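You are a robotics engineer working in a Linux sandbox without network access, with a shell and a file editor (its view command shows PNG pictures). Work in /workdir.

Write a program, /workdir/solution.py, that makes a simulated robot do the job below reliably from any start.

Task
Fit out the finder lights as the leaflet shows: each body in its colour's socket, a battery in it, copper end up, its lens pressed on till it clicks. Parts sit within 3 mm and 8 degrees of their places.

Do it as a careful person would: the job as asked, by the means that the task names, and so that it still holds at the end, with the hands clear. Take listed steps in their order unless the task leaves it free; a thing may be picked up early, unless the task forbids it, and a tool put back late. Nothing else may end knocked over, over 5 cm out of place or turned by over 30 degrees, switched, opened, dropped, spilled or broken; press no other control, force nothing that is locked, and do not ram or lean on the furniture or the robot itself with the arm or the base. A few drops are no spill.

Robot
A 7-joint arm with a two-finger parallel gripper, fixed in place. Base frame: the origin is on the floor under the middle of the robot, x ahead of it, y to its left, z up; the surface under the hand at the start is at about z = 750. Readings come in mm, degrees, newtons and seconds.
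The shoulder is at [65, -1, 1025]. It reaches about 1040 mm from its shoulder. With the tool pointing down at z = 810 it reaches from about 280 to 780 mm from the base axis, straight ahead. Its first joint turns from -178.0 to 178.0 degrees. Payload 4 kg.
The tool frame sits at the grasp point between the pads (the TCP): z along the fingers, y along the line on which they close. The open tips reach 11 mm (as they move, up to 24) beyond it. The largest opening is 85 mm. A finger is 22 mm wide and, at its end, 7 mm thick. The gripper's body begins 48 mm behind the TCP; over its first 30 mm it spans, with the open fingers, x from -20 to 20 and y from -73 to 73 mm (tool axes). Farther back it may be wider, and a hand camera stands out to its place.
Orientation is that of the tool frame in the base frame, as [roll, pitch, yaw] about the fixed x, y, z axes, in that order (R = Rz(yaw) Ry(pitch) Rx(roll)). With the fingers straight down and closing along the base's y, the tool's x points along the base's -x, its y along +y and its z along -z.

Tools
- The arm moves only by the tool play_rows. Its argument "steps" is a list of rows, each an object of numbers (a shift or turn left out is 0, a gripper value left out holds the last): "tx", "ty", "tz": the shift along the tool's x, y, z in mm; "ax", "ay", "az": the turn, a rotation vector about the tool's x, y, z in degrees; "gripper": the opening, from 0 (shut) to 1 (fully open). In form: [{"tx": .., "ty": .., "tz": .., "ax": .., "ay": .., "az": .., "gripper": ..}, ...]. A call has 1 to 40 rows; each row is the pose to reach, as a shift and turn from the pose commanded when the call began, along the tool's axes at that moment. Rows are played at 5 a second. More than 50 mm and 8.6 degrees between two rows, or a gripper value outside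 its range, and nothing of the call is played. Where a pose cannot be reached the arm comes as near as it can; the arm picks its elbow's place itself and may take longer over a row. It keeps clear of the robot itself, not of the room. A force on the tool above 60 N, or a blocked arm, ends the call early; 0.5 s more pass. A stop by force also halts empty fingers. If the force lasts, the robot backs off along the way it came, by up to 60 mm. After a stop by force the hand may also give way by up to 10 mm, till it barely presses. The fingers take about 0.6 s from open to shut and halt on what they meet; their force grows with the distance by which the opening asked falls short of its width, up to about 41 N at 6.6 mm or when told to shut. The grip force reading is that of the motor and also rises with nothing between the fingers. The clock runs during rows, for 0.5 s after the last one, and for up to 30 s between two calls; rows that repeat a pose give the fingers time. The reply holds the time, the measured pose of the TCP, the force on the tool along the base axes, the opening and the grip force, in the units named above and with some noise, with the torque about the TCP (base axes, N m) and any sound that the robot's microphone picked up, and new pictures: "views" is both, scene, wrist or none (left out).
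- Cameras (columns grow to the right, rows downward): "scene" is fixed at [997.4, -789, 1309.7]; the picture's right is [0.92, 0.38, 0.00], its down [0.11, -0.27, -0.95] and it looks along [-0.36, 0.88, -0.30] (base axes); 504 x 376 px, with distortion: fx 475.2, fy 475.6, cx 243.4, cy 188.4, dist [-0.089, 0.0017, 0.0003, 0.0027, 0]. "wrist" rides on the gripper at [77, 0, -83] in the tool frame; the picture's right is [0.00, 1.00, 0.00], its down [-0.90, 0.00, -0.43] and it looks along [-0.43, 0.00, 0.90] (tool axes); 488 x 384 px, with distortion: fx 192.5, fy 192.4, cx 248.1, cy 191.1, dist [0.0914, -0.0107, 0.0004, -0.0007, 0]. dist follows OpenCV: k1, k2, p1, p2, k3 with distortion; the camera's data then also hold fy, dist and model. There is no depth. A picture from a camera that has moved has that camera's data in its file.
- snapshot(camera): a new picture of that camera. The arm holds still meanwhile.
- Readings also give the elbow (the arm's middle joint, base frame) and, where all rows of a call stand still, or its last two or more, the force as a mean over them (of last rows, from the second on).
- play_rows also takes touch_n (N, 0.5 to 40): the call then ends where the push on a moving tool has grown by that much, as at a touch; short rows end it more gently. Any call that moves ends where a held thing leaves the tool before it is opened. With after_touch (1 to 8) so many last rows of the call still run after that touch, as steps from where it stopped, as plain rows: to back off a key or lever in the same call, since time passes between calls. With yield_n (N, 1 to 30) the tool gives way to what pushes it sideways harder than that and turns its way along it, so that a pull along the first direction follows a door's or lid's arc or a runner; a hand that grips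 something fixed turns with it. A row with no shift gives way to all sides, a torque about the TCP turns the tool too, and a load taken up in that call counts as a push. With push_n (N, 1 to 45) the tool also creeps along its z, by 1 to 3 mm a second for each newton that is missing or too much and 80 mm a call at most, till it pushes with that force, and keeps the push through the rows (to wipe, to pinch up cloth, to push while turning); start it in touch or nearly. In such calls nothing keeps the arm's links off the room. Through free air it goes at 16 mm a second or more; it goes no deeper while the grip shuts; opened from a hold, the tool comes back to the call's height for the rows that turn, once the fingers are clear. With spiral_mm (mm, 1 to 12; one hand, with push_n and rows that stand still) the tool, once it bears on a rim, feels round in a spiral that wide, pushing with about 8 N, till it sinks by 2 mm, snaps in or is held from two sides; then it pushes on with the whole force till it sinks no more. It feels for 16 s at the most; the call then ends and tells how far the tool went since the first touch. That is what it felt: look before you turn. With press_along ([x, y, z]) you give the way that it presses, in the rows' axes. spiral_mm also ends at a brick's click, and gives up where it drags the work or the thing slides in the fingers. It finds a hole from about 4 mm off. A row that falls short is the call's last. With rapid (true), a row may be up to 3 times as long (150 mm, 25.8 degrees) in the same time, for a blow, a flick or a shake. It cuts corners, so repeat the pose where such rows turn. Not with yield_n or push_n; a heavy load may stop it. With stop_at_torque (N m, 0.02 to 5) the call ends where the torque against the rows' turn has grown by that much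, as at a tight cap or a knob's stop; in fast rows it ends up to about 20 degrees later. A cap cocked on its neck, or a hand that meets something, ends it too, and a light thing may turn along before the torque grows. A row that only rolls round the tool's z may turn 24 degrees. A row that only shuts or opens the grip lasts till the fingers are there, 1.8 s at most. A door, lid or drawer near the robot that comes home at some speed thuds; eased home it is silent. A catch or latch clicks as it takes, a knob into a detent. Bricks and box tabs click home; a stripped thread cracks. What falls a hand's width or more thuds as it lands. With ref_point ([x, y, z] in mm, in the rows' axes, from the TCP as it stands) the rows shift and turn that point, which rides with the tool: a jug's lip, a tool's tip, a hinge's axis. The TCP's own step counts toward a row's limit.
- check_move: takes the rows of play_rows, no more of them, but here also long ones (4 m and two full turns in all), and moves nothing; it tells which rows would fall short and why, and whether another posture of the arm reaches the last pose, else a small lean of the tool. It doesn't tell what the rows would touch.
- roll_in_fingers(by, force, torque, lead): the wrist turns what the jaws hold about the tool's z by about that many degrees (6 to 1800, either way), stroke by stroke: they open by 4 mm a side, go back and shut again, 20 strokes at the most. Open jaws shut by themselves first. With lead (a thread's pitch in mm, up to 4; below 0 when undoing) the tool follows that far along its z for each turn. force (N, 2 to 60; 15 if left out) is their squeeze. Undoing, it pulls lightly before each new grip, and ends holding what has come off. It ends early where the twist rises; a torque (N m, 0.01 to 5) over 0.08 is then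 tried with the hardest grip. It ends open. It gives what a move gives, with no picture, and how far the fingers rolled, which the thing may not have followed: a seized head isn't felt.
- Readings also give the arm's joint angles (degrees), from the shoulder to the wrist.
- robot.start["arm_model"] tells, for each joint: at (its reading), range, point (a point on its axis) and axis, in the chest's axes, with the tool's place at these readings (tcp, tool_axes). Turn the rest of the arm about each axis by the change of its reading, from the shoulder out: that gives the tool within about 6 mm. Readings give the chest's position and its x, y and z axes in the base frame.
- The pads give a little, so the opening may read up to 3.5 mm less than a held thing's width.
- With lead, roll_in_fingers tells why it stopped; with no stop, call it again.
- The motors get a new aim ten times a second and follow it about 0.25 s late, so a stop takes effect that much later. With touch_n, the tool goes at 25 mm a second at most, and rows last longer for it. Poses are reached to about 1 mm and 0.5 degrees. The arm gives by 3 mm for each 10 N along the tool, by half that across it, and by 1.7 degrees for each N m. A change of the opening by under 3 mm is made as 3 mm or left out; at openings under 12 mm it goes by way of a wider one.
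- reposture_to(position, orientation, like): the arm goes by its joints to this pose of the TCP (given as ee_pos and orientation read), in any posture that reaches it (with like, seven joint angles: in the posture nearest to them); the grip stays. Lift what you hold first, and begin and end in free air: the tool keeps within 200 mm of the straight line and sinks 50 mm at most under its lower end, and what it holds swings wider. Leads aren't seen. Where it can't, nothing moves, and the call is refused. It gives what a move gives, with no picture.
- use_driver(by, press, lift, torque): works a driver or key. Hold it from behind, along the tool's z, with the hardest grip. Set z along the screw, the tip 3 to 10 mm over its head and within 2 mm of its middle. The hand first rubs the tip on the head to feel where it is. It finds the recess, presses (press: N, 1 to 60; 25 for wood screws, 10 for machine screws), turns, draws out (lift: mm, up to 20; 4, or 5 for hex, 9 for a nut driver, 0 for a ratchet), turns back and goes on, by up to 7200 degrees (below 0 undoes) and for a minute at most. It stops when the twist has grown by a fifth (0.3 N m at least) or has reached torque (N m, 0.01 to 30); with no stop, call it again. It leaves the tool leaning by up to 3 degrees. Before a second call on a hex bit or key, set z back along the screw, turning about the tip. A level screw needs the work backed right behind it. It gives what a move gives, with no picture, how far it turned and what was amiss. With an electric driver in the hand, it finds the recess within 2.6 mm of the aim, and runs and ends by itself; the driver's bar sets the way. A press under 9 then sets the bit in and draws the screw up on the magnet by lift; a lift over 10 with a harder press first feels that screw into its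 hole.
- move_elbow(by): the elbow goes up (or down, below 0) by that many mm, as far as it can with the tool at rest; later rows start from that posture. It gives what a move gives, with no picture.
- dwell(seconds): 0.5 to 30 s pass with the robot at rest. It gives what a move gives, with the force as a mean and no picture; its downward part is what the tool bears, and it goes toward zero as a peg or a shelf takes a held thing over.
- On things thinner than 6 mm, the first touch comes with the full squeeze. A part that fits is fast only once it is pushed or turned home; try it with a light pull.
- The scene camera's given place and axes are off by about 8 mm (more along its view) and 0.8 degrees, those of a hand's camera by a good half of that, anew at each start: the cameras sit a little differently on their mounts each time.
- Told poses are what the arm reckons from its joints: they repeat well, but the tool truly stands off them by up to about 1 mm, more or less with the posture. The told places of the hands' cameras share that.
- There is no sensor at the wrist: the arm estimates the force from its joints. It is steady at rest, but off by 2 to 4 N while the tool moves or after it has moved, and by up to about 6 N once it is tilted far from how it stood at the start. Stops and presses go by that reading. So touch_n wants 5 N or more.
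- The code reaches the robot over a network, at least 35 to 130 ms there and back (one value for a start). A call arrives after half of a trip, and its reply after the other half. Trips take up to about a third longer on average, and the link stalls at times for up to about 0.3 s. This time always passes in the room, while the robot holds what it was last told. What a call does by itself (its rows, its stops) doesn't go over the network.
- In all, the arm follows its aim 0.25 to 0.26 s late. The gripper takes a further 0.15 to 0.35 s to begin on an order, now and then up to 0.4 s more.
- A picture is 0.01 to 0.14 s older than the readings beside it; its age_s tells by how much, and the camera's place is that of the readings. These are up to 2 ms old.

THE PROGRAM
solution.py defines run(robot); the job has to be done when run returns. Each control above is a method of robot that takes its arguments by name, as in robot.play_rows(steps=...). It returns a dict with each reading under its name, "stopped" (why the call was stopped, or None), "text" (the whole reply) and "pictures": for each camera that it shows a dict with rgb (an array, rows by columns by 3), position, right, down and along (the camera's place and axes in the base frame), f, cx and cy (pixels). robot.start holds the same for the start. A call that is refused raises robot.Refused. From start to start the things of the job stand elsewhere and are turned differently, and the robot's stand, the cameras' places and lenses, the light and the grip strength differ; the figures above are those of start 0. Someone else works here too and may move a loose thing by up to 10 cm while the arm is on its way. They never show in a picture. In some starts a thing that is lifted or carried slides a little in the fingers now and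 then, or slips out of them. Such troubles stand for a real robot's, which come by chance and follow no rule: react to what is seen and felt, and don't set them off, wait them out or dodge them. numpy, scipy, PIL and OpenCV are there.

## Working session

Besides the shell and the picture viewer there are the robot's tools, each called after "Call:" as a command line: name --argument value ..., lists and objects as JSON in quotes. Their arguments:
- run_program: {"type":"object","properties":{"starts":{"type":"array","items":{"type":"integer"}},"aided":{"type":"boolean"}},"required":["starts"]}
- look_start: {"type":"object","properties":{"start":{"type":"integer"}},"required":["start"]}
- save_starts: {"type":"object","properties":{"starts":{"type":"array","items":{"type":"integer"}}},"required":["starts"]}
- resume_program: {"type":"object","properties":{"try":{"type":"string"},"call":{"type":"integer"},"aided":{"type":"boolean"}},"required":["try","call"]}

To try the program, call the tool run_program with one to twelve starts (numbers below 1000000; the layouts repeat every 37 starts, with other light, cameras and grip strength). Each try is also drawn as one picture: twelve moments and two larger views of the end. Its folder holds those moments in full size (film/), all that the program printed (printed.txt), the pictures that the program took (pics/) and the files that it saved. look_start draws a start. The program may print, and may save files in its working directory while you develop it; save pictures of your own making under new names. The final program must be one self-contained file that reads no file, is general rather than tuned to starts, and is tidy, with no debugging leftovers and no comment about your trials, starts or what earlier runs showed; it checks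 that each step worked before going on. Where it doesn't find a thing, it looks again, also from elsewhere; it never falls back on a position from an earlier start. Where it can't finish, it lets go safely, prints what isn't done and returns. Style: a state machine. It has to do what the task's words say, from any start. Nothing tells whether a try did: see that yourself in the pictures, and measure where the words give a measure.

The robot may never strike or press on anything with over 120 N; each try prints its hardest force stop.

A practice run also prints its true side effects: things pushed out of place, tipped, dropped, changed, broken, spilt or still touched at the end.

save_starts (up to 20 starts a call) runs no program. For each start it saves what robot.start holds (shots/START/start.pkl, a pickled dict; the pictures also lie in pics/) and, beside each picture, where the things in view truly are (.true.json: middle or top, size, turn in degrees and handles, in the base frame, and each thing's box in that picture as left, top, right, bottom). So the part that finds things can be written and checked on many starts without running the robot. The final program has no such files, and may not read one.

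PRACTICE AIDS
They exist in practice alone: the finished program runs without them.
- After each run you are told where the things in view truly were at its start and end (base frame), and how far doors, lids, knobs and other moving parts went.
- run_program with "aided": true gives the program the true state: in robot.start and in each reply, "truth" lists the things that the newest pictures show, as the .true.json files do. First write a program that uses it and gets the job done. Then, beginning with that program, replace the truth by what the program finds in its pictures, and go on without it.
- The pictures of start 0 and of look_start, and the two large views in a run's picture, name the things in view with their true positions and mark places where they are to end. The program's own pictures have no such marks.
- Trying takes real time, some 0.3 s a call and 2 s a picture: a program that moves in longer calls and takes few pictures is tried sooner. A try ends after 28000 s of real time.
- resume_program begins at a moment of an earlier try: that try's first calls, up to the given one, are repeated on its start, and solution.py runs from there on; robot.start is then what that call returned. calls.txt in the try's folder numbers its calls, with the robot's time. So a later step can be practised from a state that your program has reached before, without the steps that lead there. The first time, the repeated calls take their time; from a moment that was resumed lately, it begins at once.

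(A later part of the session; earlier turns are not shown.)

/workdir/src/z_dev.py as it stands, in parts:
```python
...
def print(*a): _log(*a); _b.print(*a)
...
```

View /tmp/red.png

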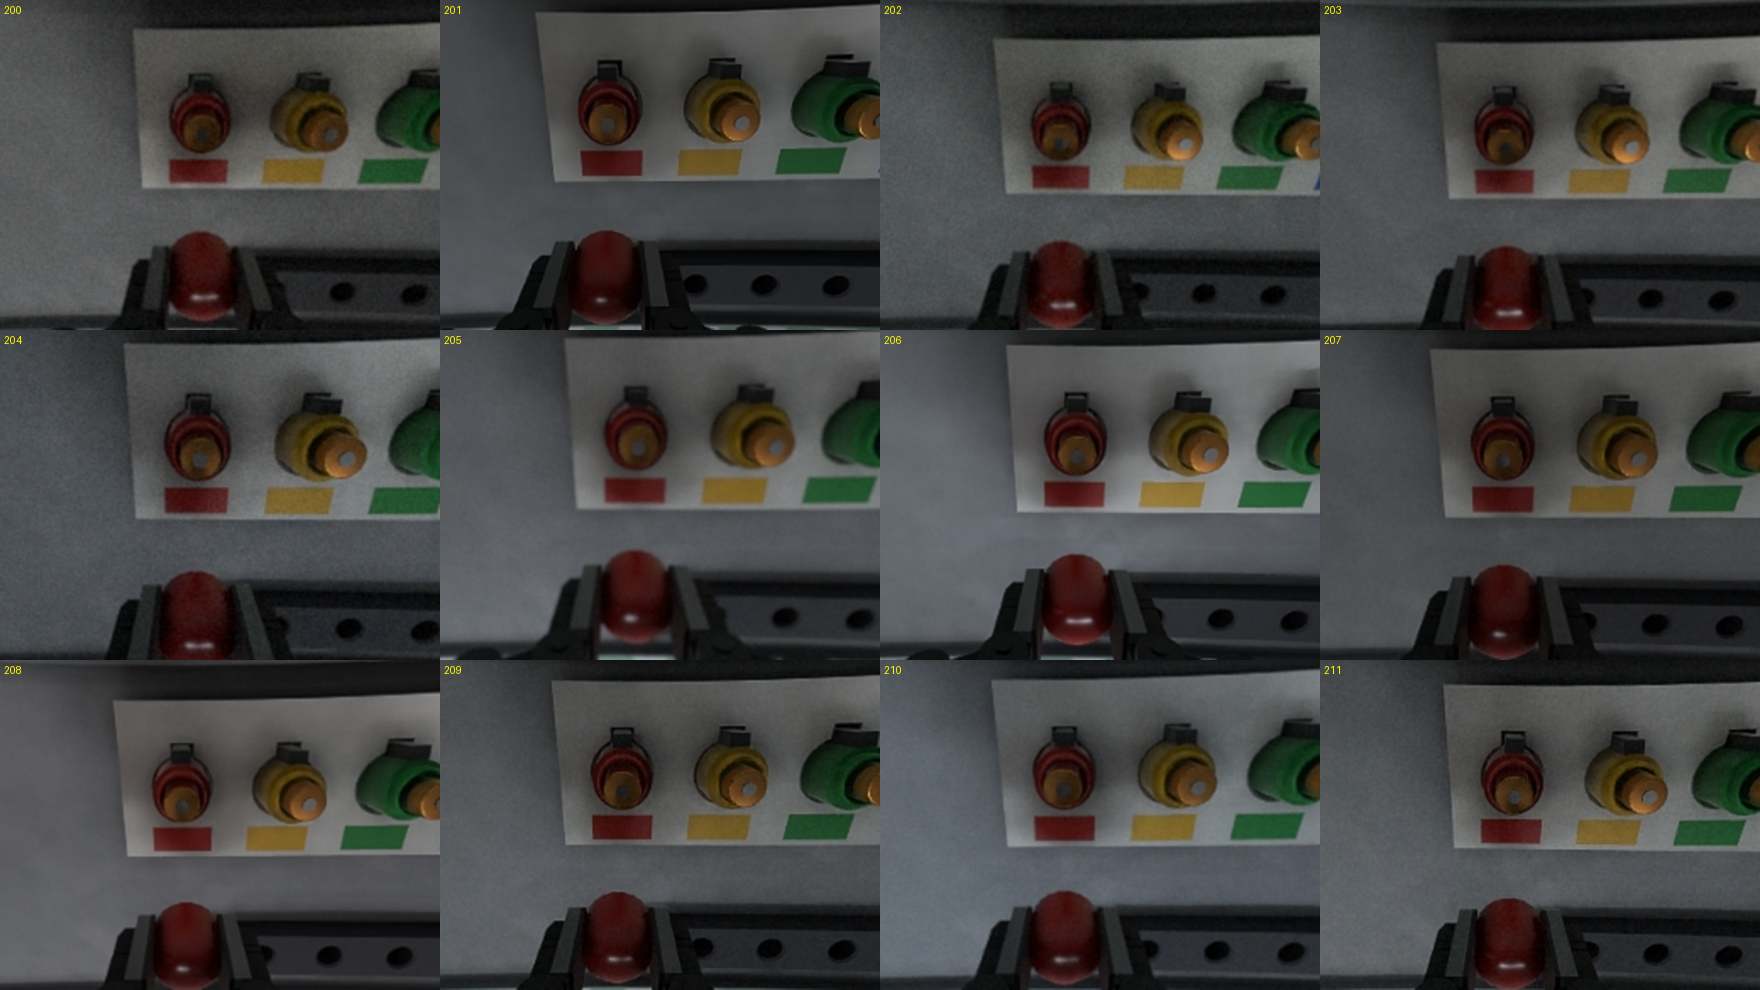

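View /tmp/y202.png

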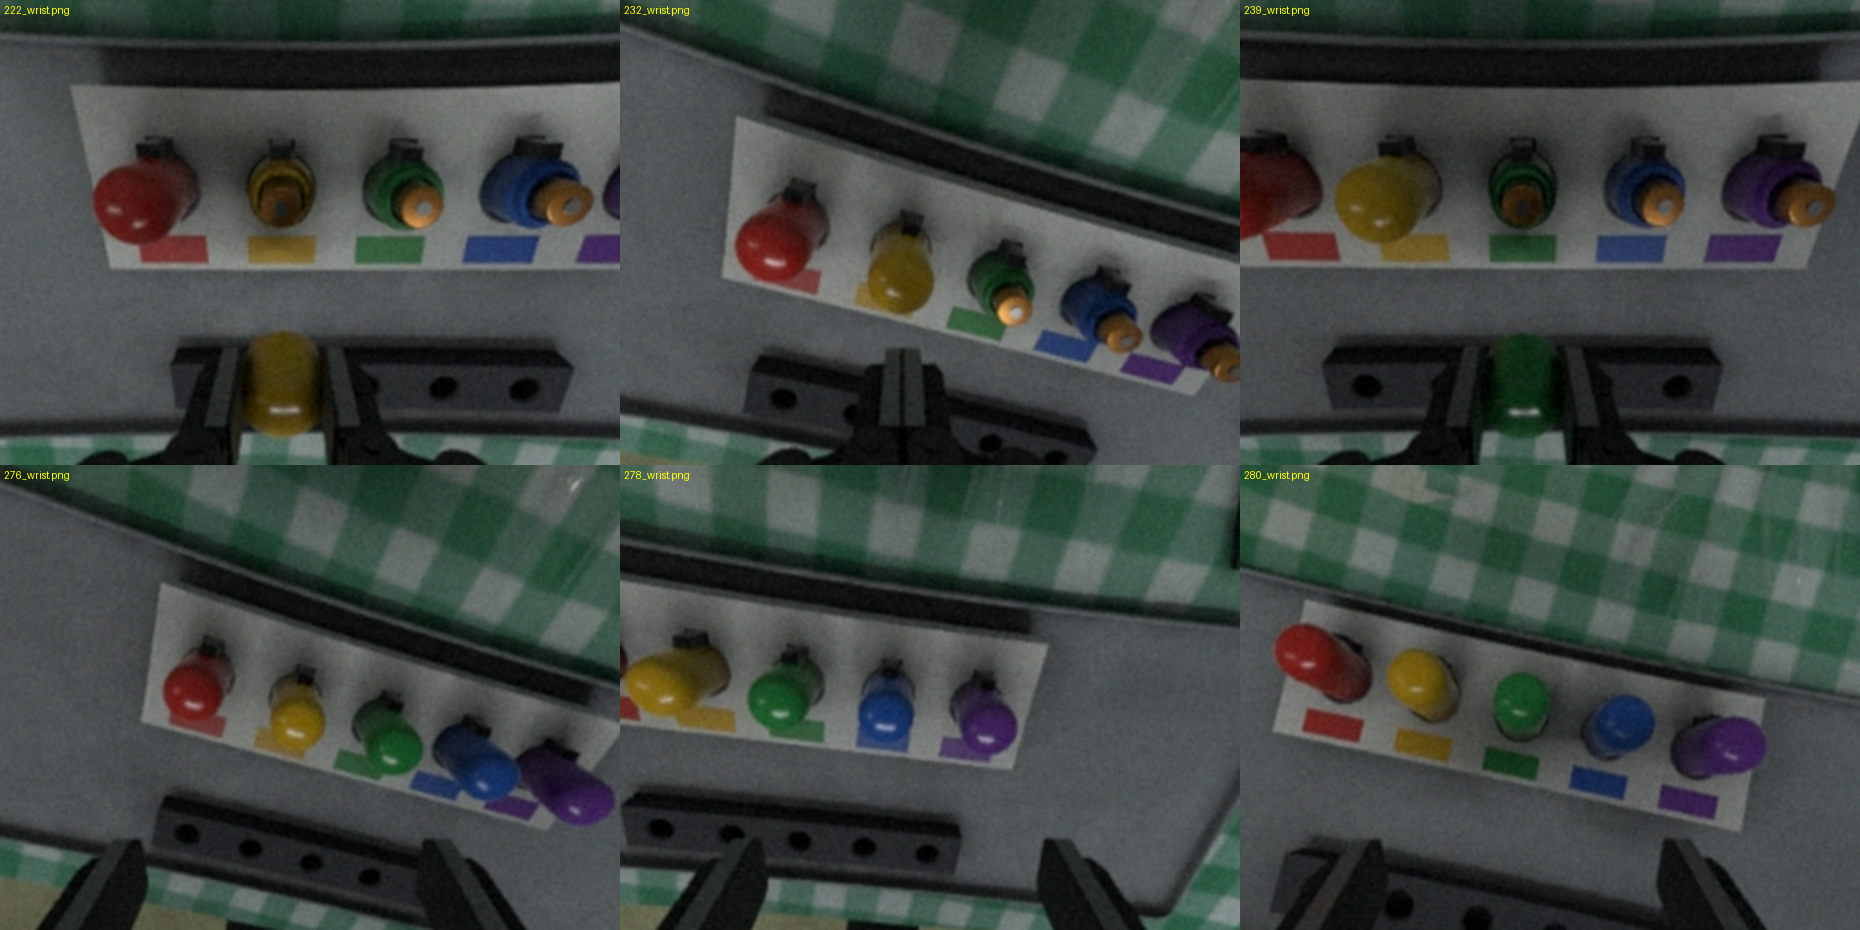

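```bash
cd /workdir && cmp solution.py old/final_a.py && for d in runs/010_* runs/011_* runs/014_* runs/015_* runs/016_*; do echo "$d heard: $(grep -ci 'snap\|click' $d/printed.txt) press: $(grep -c 'PRESS' $d/printed.txt)"; done; grep -i -m3 'snap\|click' runs/014_start100/printed.txt; grep -n "def feel" -A22 solution.py
cat > solution.py <<'E'
def run(robot):
    print(robot.start["text"])
E
```

```text
runs/010_start1 heard: 0 press: 0
runs/010_start10 heard: 0 press: 0
runs/010_start14 heard: 0 press: 0
runs/010_start18 heard: 0 press: 0
runs/010_start2 heard: 0 press: 0
runs/010_start21 heard: 0 press: 0
runs/010_start25 heard: 0 press: 0
runs/010_start30 heard: 0 press: 0
runs/010_start36 heard: 0 press: 0
runs/010_start5 heard: 0 press: 0
runs/010_start7 heard: 0 press: 0
runs/010_start9 heard: 0 press: 0
runs/011_start1 heard: 0 press: 0
runs/011_start10 heard: 0 press: 0
runs/011_start19 heard: 0 press: 0
runs/011_start21 heard: 0 press: 0
runs/011_start35 heard: 0 press: 0
runs/011_start9 heard: 0 press: 0
runs/014_start100 heard: 0 press: 0
runs/014_start101 heard: 0 press: 0
runs/014_start102 heard: 0 press: 0
runs/014_start103 heard: 0 press: 0
runs/014_start104 heard: 0 press: 0
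runs/014_start105 heard: 0 press: 0
runs/014_start106 heard: 0 press: 0
runs/014_start107 heard: 0 press: 0
runs/015_start17 heard: 0 press: 0
runs/015_start5 heard: 0 press: 0
runs/016_start17 heard: 0 press: 0
1004:    def feel(self, goal, force, step):
1005-        """Go straight on till the goal or a touch. Returns how far the TCP still is over the goal."""
1006-        step = max(step, np.linalg.norm(goal.p - self.aim.p) / 38)
1007-        self.play(self.line(self.aim, goal, step, ease=False) + [goal], touch_n=force)
1008-        return self.pose.p[2] - goal.p[2]
1009-
1010-    def grip(self, gap):
1011-        self.play([self.aim], gap)
1012-
1013-    def heard_click(self):
1014-        return any(line.startswith("heard") and ("snap" in line or "click" in line)
1015-                   for line in self.reply["text"].lower().splitlines())
1016-
1017-
1018-# ---------------------------------------------------------------------------- grasps
1019-
1020-@dataclass
1021-class Grasp:
1022-    tool: Pose  # in the part's frame
1023-    width: float
1024-    opening: int
1025-    for_seat: bool = False  # whether it can bring the part straight to its seat
1026-
```

Call:
resume_program --try "017_start202" --call 193

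```text
start 202: the program ran to its end; ended at 323 s after 0 calls; force stops 0; side effects: fl yellow lens is still touched; picture: runs/018_start202/film.png
truly, at the start (base frame, mm): red light body middle [242.0, 680.0, 774.0], turned -10.0 degrees; battery middle [283.0, 549.0, 778.0], turned 45.0 degrees; yellow light body middle [221.0, 612.0, 774.0], turned -95.0 degrees; battery middle [314.0, 518.0, 778.0], turned 45.0 degrees; green light body middle [263.0, 745.0, 774.0], turned 35.0 degrees; battery middle [345.0, 487.0, 778.0], turned 45.0 degrees; blue light body middle [179.0, 656.0, 774.0], turned -65.0 degrees; battery middle [376.0, 456.0, 778.0], turned 45.0 degrees; purple light body middle [309.0, 699.0, 774.0], turned -120.0 degrees; battery middle [407.0, 424.0, 778.0], turned 45.0 degrees; red lens middle [471.0, 361.0, 767.0], turned 45.0 degrees; yellow lens middle [601.0, 406.0, 767.0], turned 45.0 degrees; green lens middle [513.0, 318.0, 767.0], turned 45.0 degrees; blue lens middle [536.0, 383.0, 767.0], turned 45.0 degrees; purple lens middle [558.0, 449.0, 767.0], turned 45.0 degrees; kit tray middle [389.0, 530.0, 760.0], turned -45.0 degrees
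truly, at the end (base frame, mm): red light body middle [360.0, 638.0, 786.0], turned -45.0 degrees; yellow light body middle [394.0, 604.0, 786.0], turned -44.0 degrees; green light body middle [427.0, 569.0, 786.0], turned -44.0 degrees; battery middle [426.0, 568.0, 798.0], turned 45.0 degrees; blue light body middle [462.0, 536.0, 786.0], turned -44.0 degrees; battery middle [460.0, 534.0, 798.0], turned 45.0 degrees; purple light body middle [495.0, 502.0, 786.0], turned -46.0 degrees; battery middle [493.0, 500.0, 798.0], turned 45.0 degrees; red lens middle [358.0, 636.0, 815.0], turned 45.0 degrees; yellow lens middle [393.0, 604.0, 816.0], turned 0.0 degrees; green lens middle [513.0, 319.0, 767.0], turned 45.0 degrees; blue lens middle [536.0, 384.0, 767.0], turned 45.0 degrees; purple lens middle [558.0, 449.0, 767.0], turned 45.0 degrees; charging dock middle [426.0, 568.0, 769.0], turned -45.0 degrees; kit tray middle [389.0, 531.0, 760.0], turned -45.0 degrees; full paper roll middle [555.0, 743.0, 778.0], turned 105.0 degrees
clock: 323.1
ee_pos: [392.9, 603.2, 829.0]
orientation: [-179.7, 1.0, 45.2]
wrist_force: [-3.3, -1.8, 16.5]
torque: [-0.3, -0.29, 0.04]
finger_gap: 26.5
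finger_force: 24.8
joint angles: [66.8, 66.6, 23.6, 34.9, -22.3, 82.0, -8.1]
elbow: [218.2, 353.0, 1189.0]
joints allow a turn about the tool's z of: [170.0, -190.0]
chest position: [-0.3, -0.4, 1024.7]
chest axes: [[1.0, 0.0, 0.0002], [0.0, 1.0, 0.0004], [-0.0002, -0.0004, 1.0]]
```

Call:
resume_program --try "017_start202" --call 197

```text
start 202: the program ran to its end; ended at 336 s after 0 calls; force stops 0; side effects: fl yellow lens is still touched; picture: runs/019_start202/film.png
truly, at the start (base frame, mm): red light body middle [242.0, 680.0, 774.0], turned -10.0 degrees; battery middle [283.0, 549.0, 778.0], turned 45.0 degrees; yellow light body middle [221.0, 612.0, 774.0], turned -95.0 degrees; battery middle [314.0, 518.0, 778.0], turned 45.0 degrees; green light body middle [263.0, 745.0, 774.0], turned 35.0 degrees; battery middle [345.0, 487.0, 778.0], turned 45.0 degrees; blue light body middle [179.0, 656.0, 774.0], turned -65.0 degrees; battery middle [376.0, 456.0, 778.0], turned 45.0 degrees; purple light body middle [309.0, 699.0, 774.0], turned -120.0 degrees; battery middle [407.0, 424.0, 778.0], turned 45.0 degrees; red lens middle [471.0, 361.0, 767.0], turned 45.0 degrees; yellow lens middle [601.0, 406.0, 767.0], turned 45.0 degrees; green lens middle [513.0, 318.0, 767.0], turned 45.0 degrees; blue lens middle [536.0, 383.0, 767.0], turned 45.0 degrees; purple lens middle [558.0, 449.0, 767.0], turned 45.0 degrees; kit tray middle [389.0, 530.0, 760.0], turned -45.0 degrees
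truly, at the end (base frame, mm): red light body middle [360.0, 638.0, 786.0], turned -45.0 degrees; yellow light body middle [394.0, 605.0, 786.0], turned -44.0 degrees; green light body middle [428.0, 570.0, 786.0], turned -44.0 degrees; battery middle [426.0, 568.0, 798.0], turned 45.0 degrees; blue light body middle [462.0, 536.0, 786.0], turned -44.0 degrees; battery middle [460.0, 534.0, 798.0], turned 45.0 degrees; purple light body middle [495.0, 502.0, 786.0], turned -46.0 degrees; battery middle [493.0, 500.0, 798.0], turned 45.0 degrees; red lens middle [358.0, 636.0, 815.0], turned 45.0 degrees; yellow lens middle [393.0, 604.0, 815.0], turned 1.0 degrees; green lens middle [513.0, 319.0, 767.0], turned 45.0 degrees; blue lens middle [536.0, 384.0, 767.0], turned 45.0 degrees; purple lens middle [558.0, 449.0, 767.0], turned 45.0 degrees; charging dock middle [426.0, 568.0, 769.0], turned -45.0 degrees; kit tray middle [389.0, 531.0, 760.0], turned -45.0 degrees; full paper roll middle [555.0, 743.0, 778.0], turned 105.0 degrees
clock: 335.6
ee_pos: [393.8, 603.2, 851.7]
orientation: [-180.0, -0.7, 61.1]
wrist_force: [-0.6, -3.1, 20.7]
torque: [-0.26, 0.09, -0.08]
finger_gap: 0.0
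finger_force: 15.1
joint angles: [66.5, 63.8, 20.6, 36.6, -18.7, 80.9, 6.8]
elbow: [216.2, 345.0, 1209.0]
joints allow a turn about the tool's z of: [190.0, -180.0]
chest position: [-0.4, -0.5, 1024.7]
chest axes: [[1.0, 0.0, 0.0003], [0.0, 1.0, 0.0005], [-0.0003, -0.0005, 1.0]]
heard: snap
```

```bash
cd /workdir && cp old/final_a.py solution.py && cmp solution.py runs/017_start202/solution.py && echo restored
```

```text
restored
```

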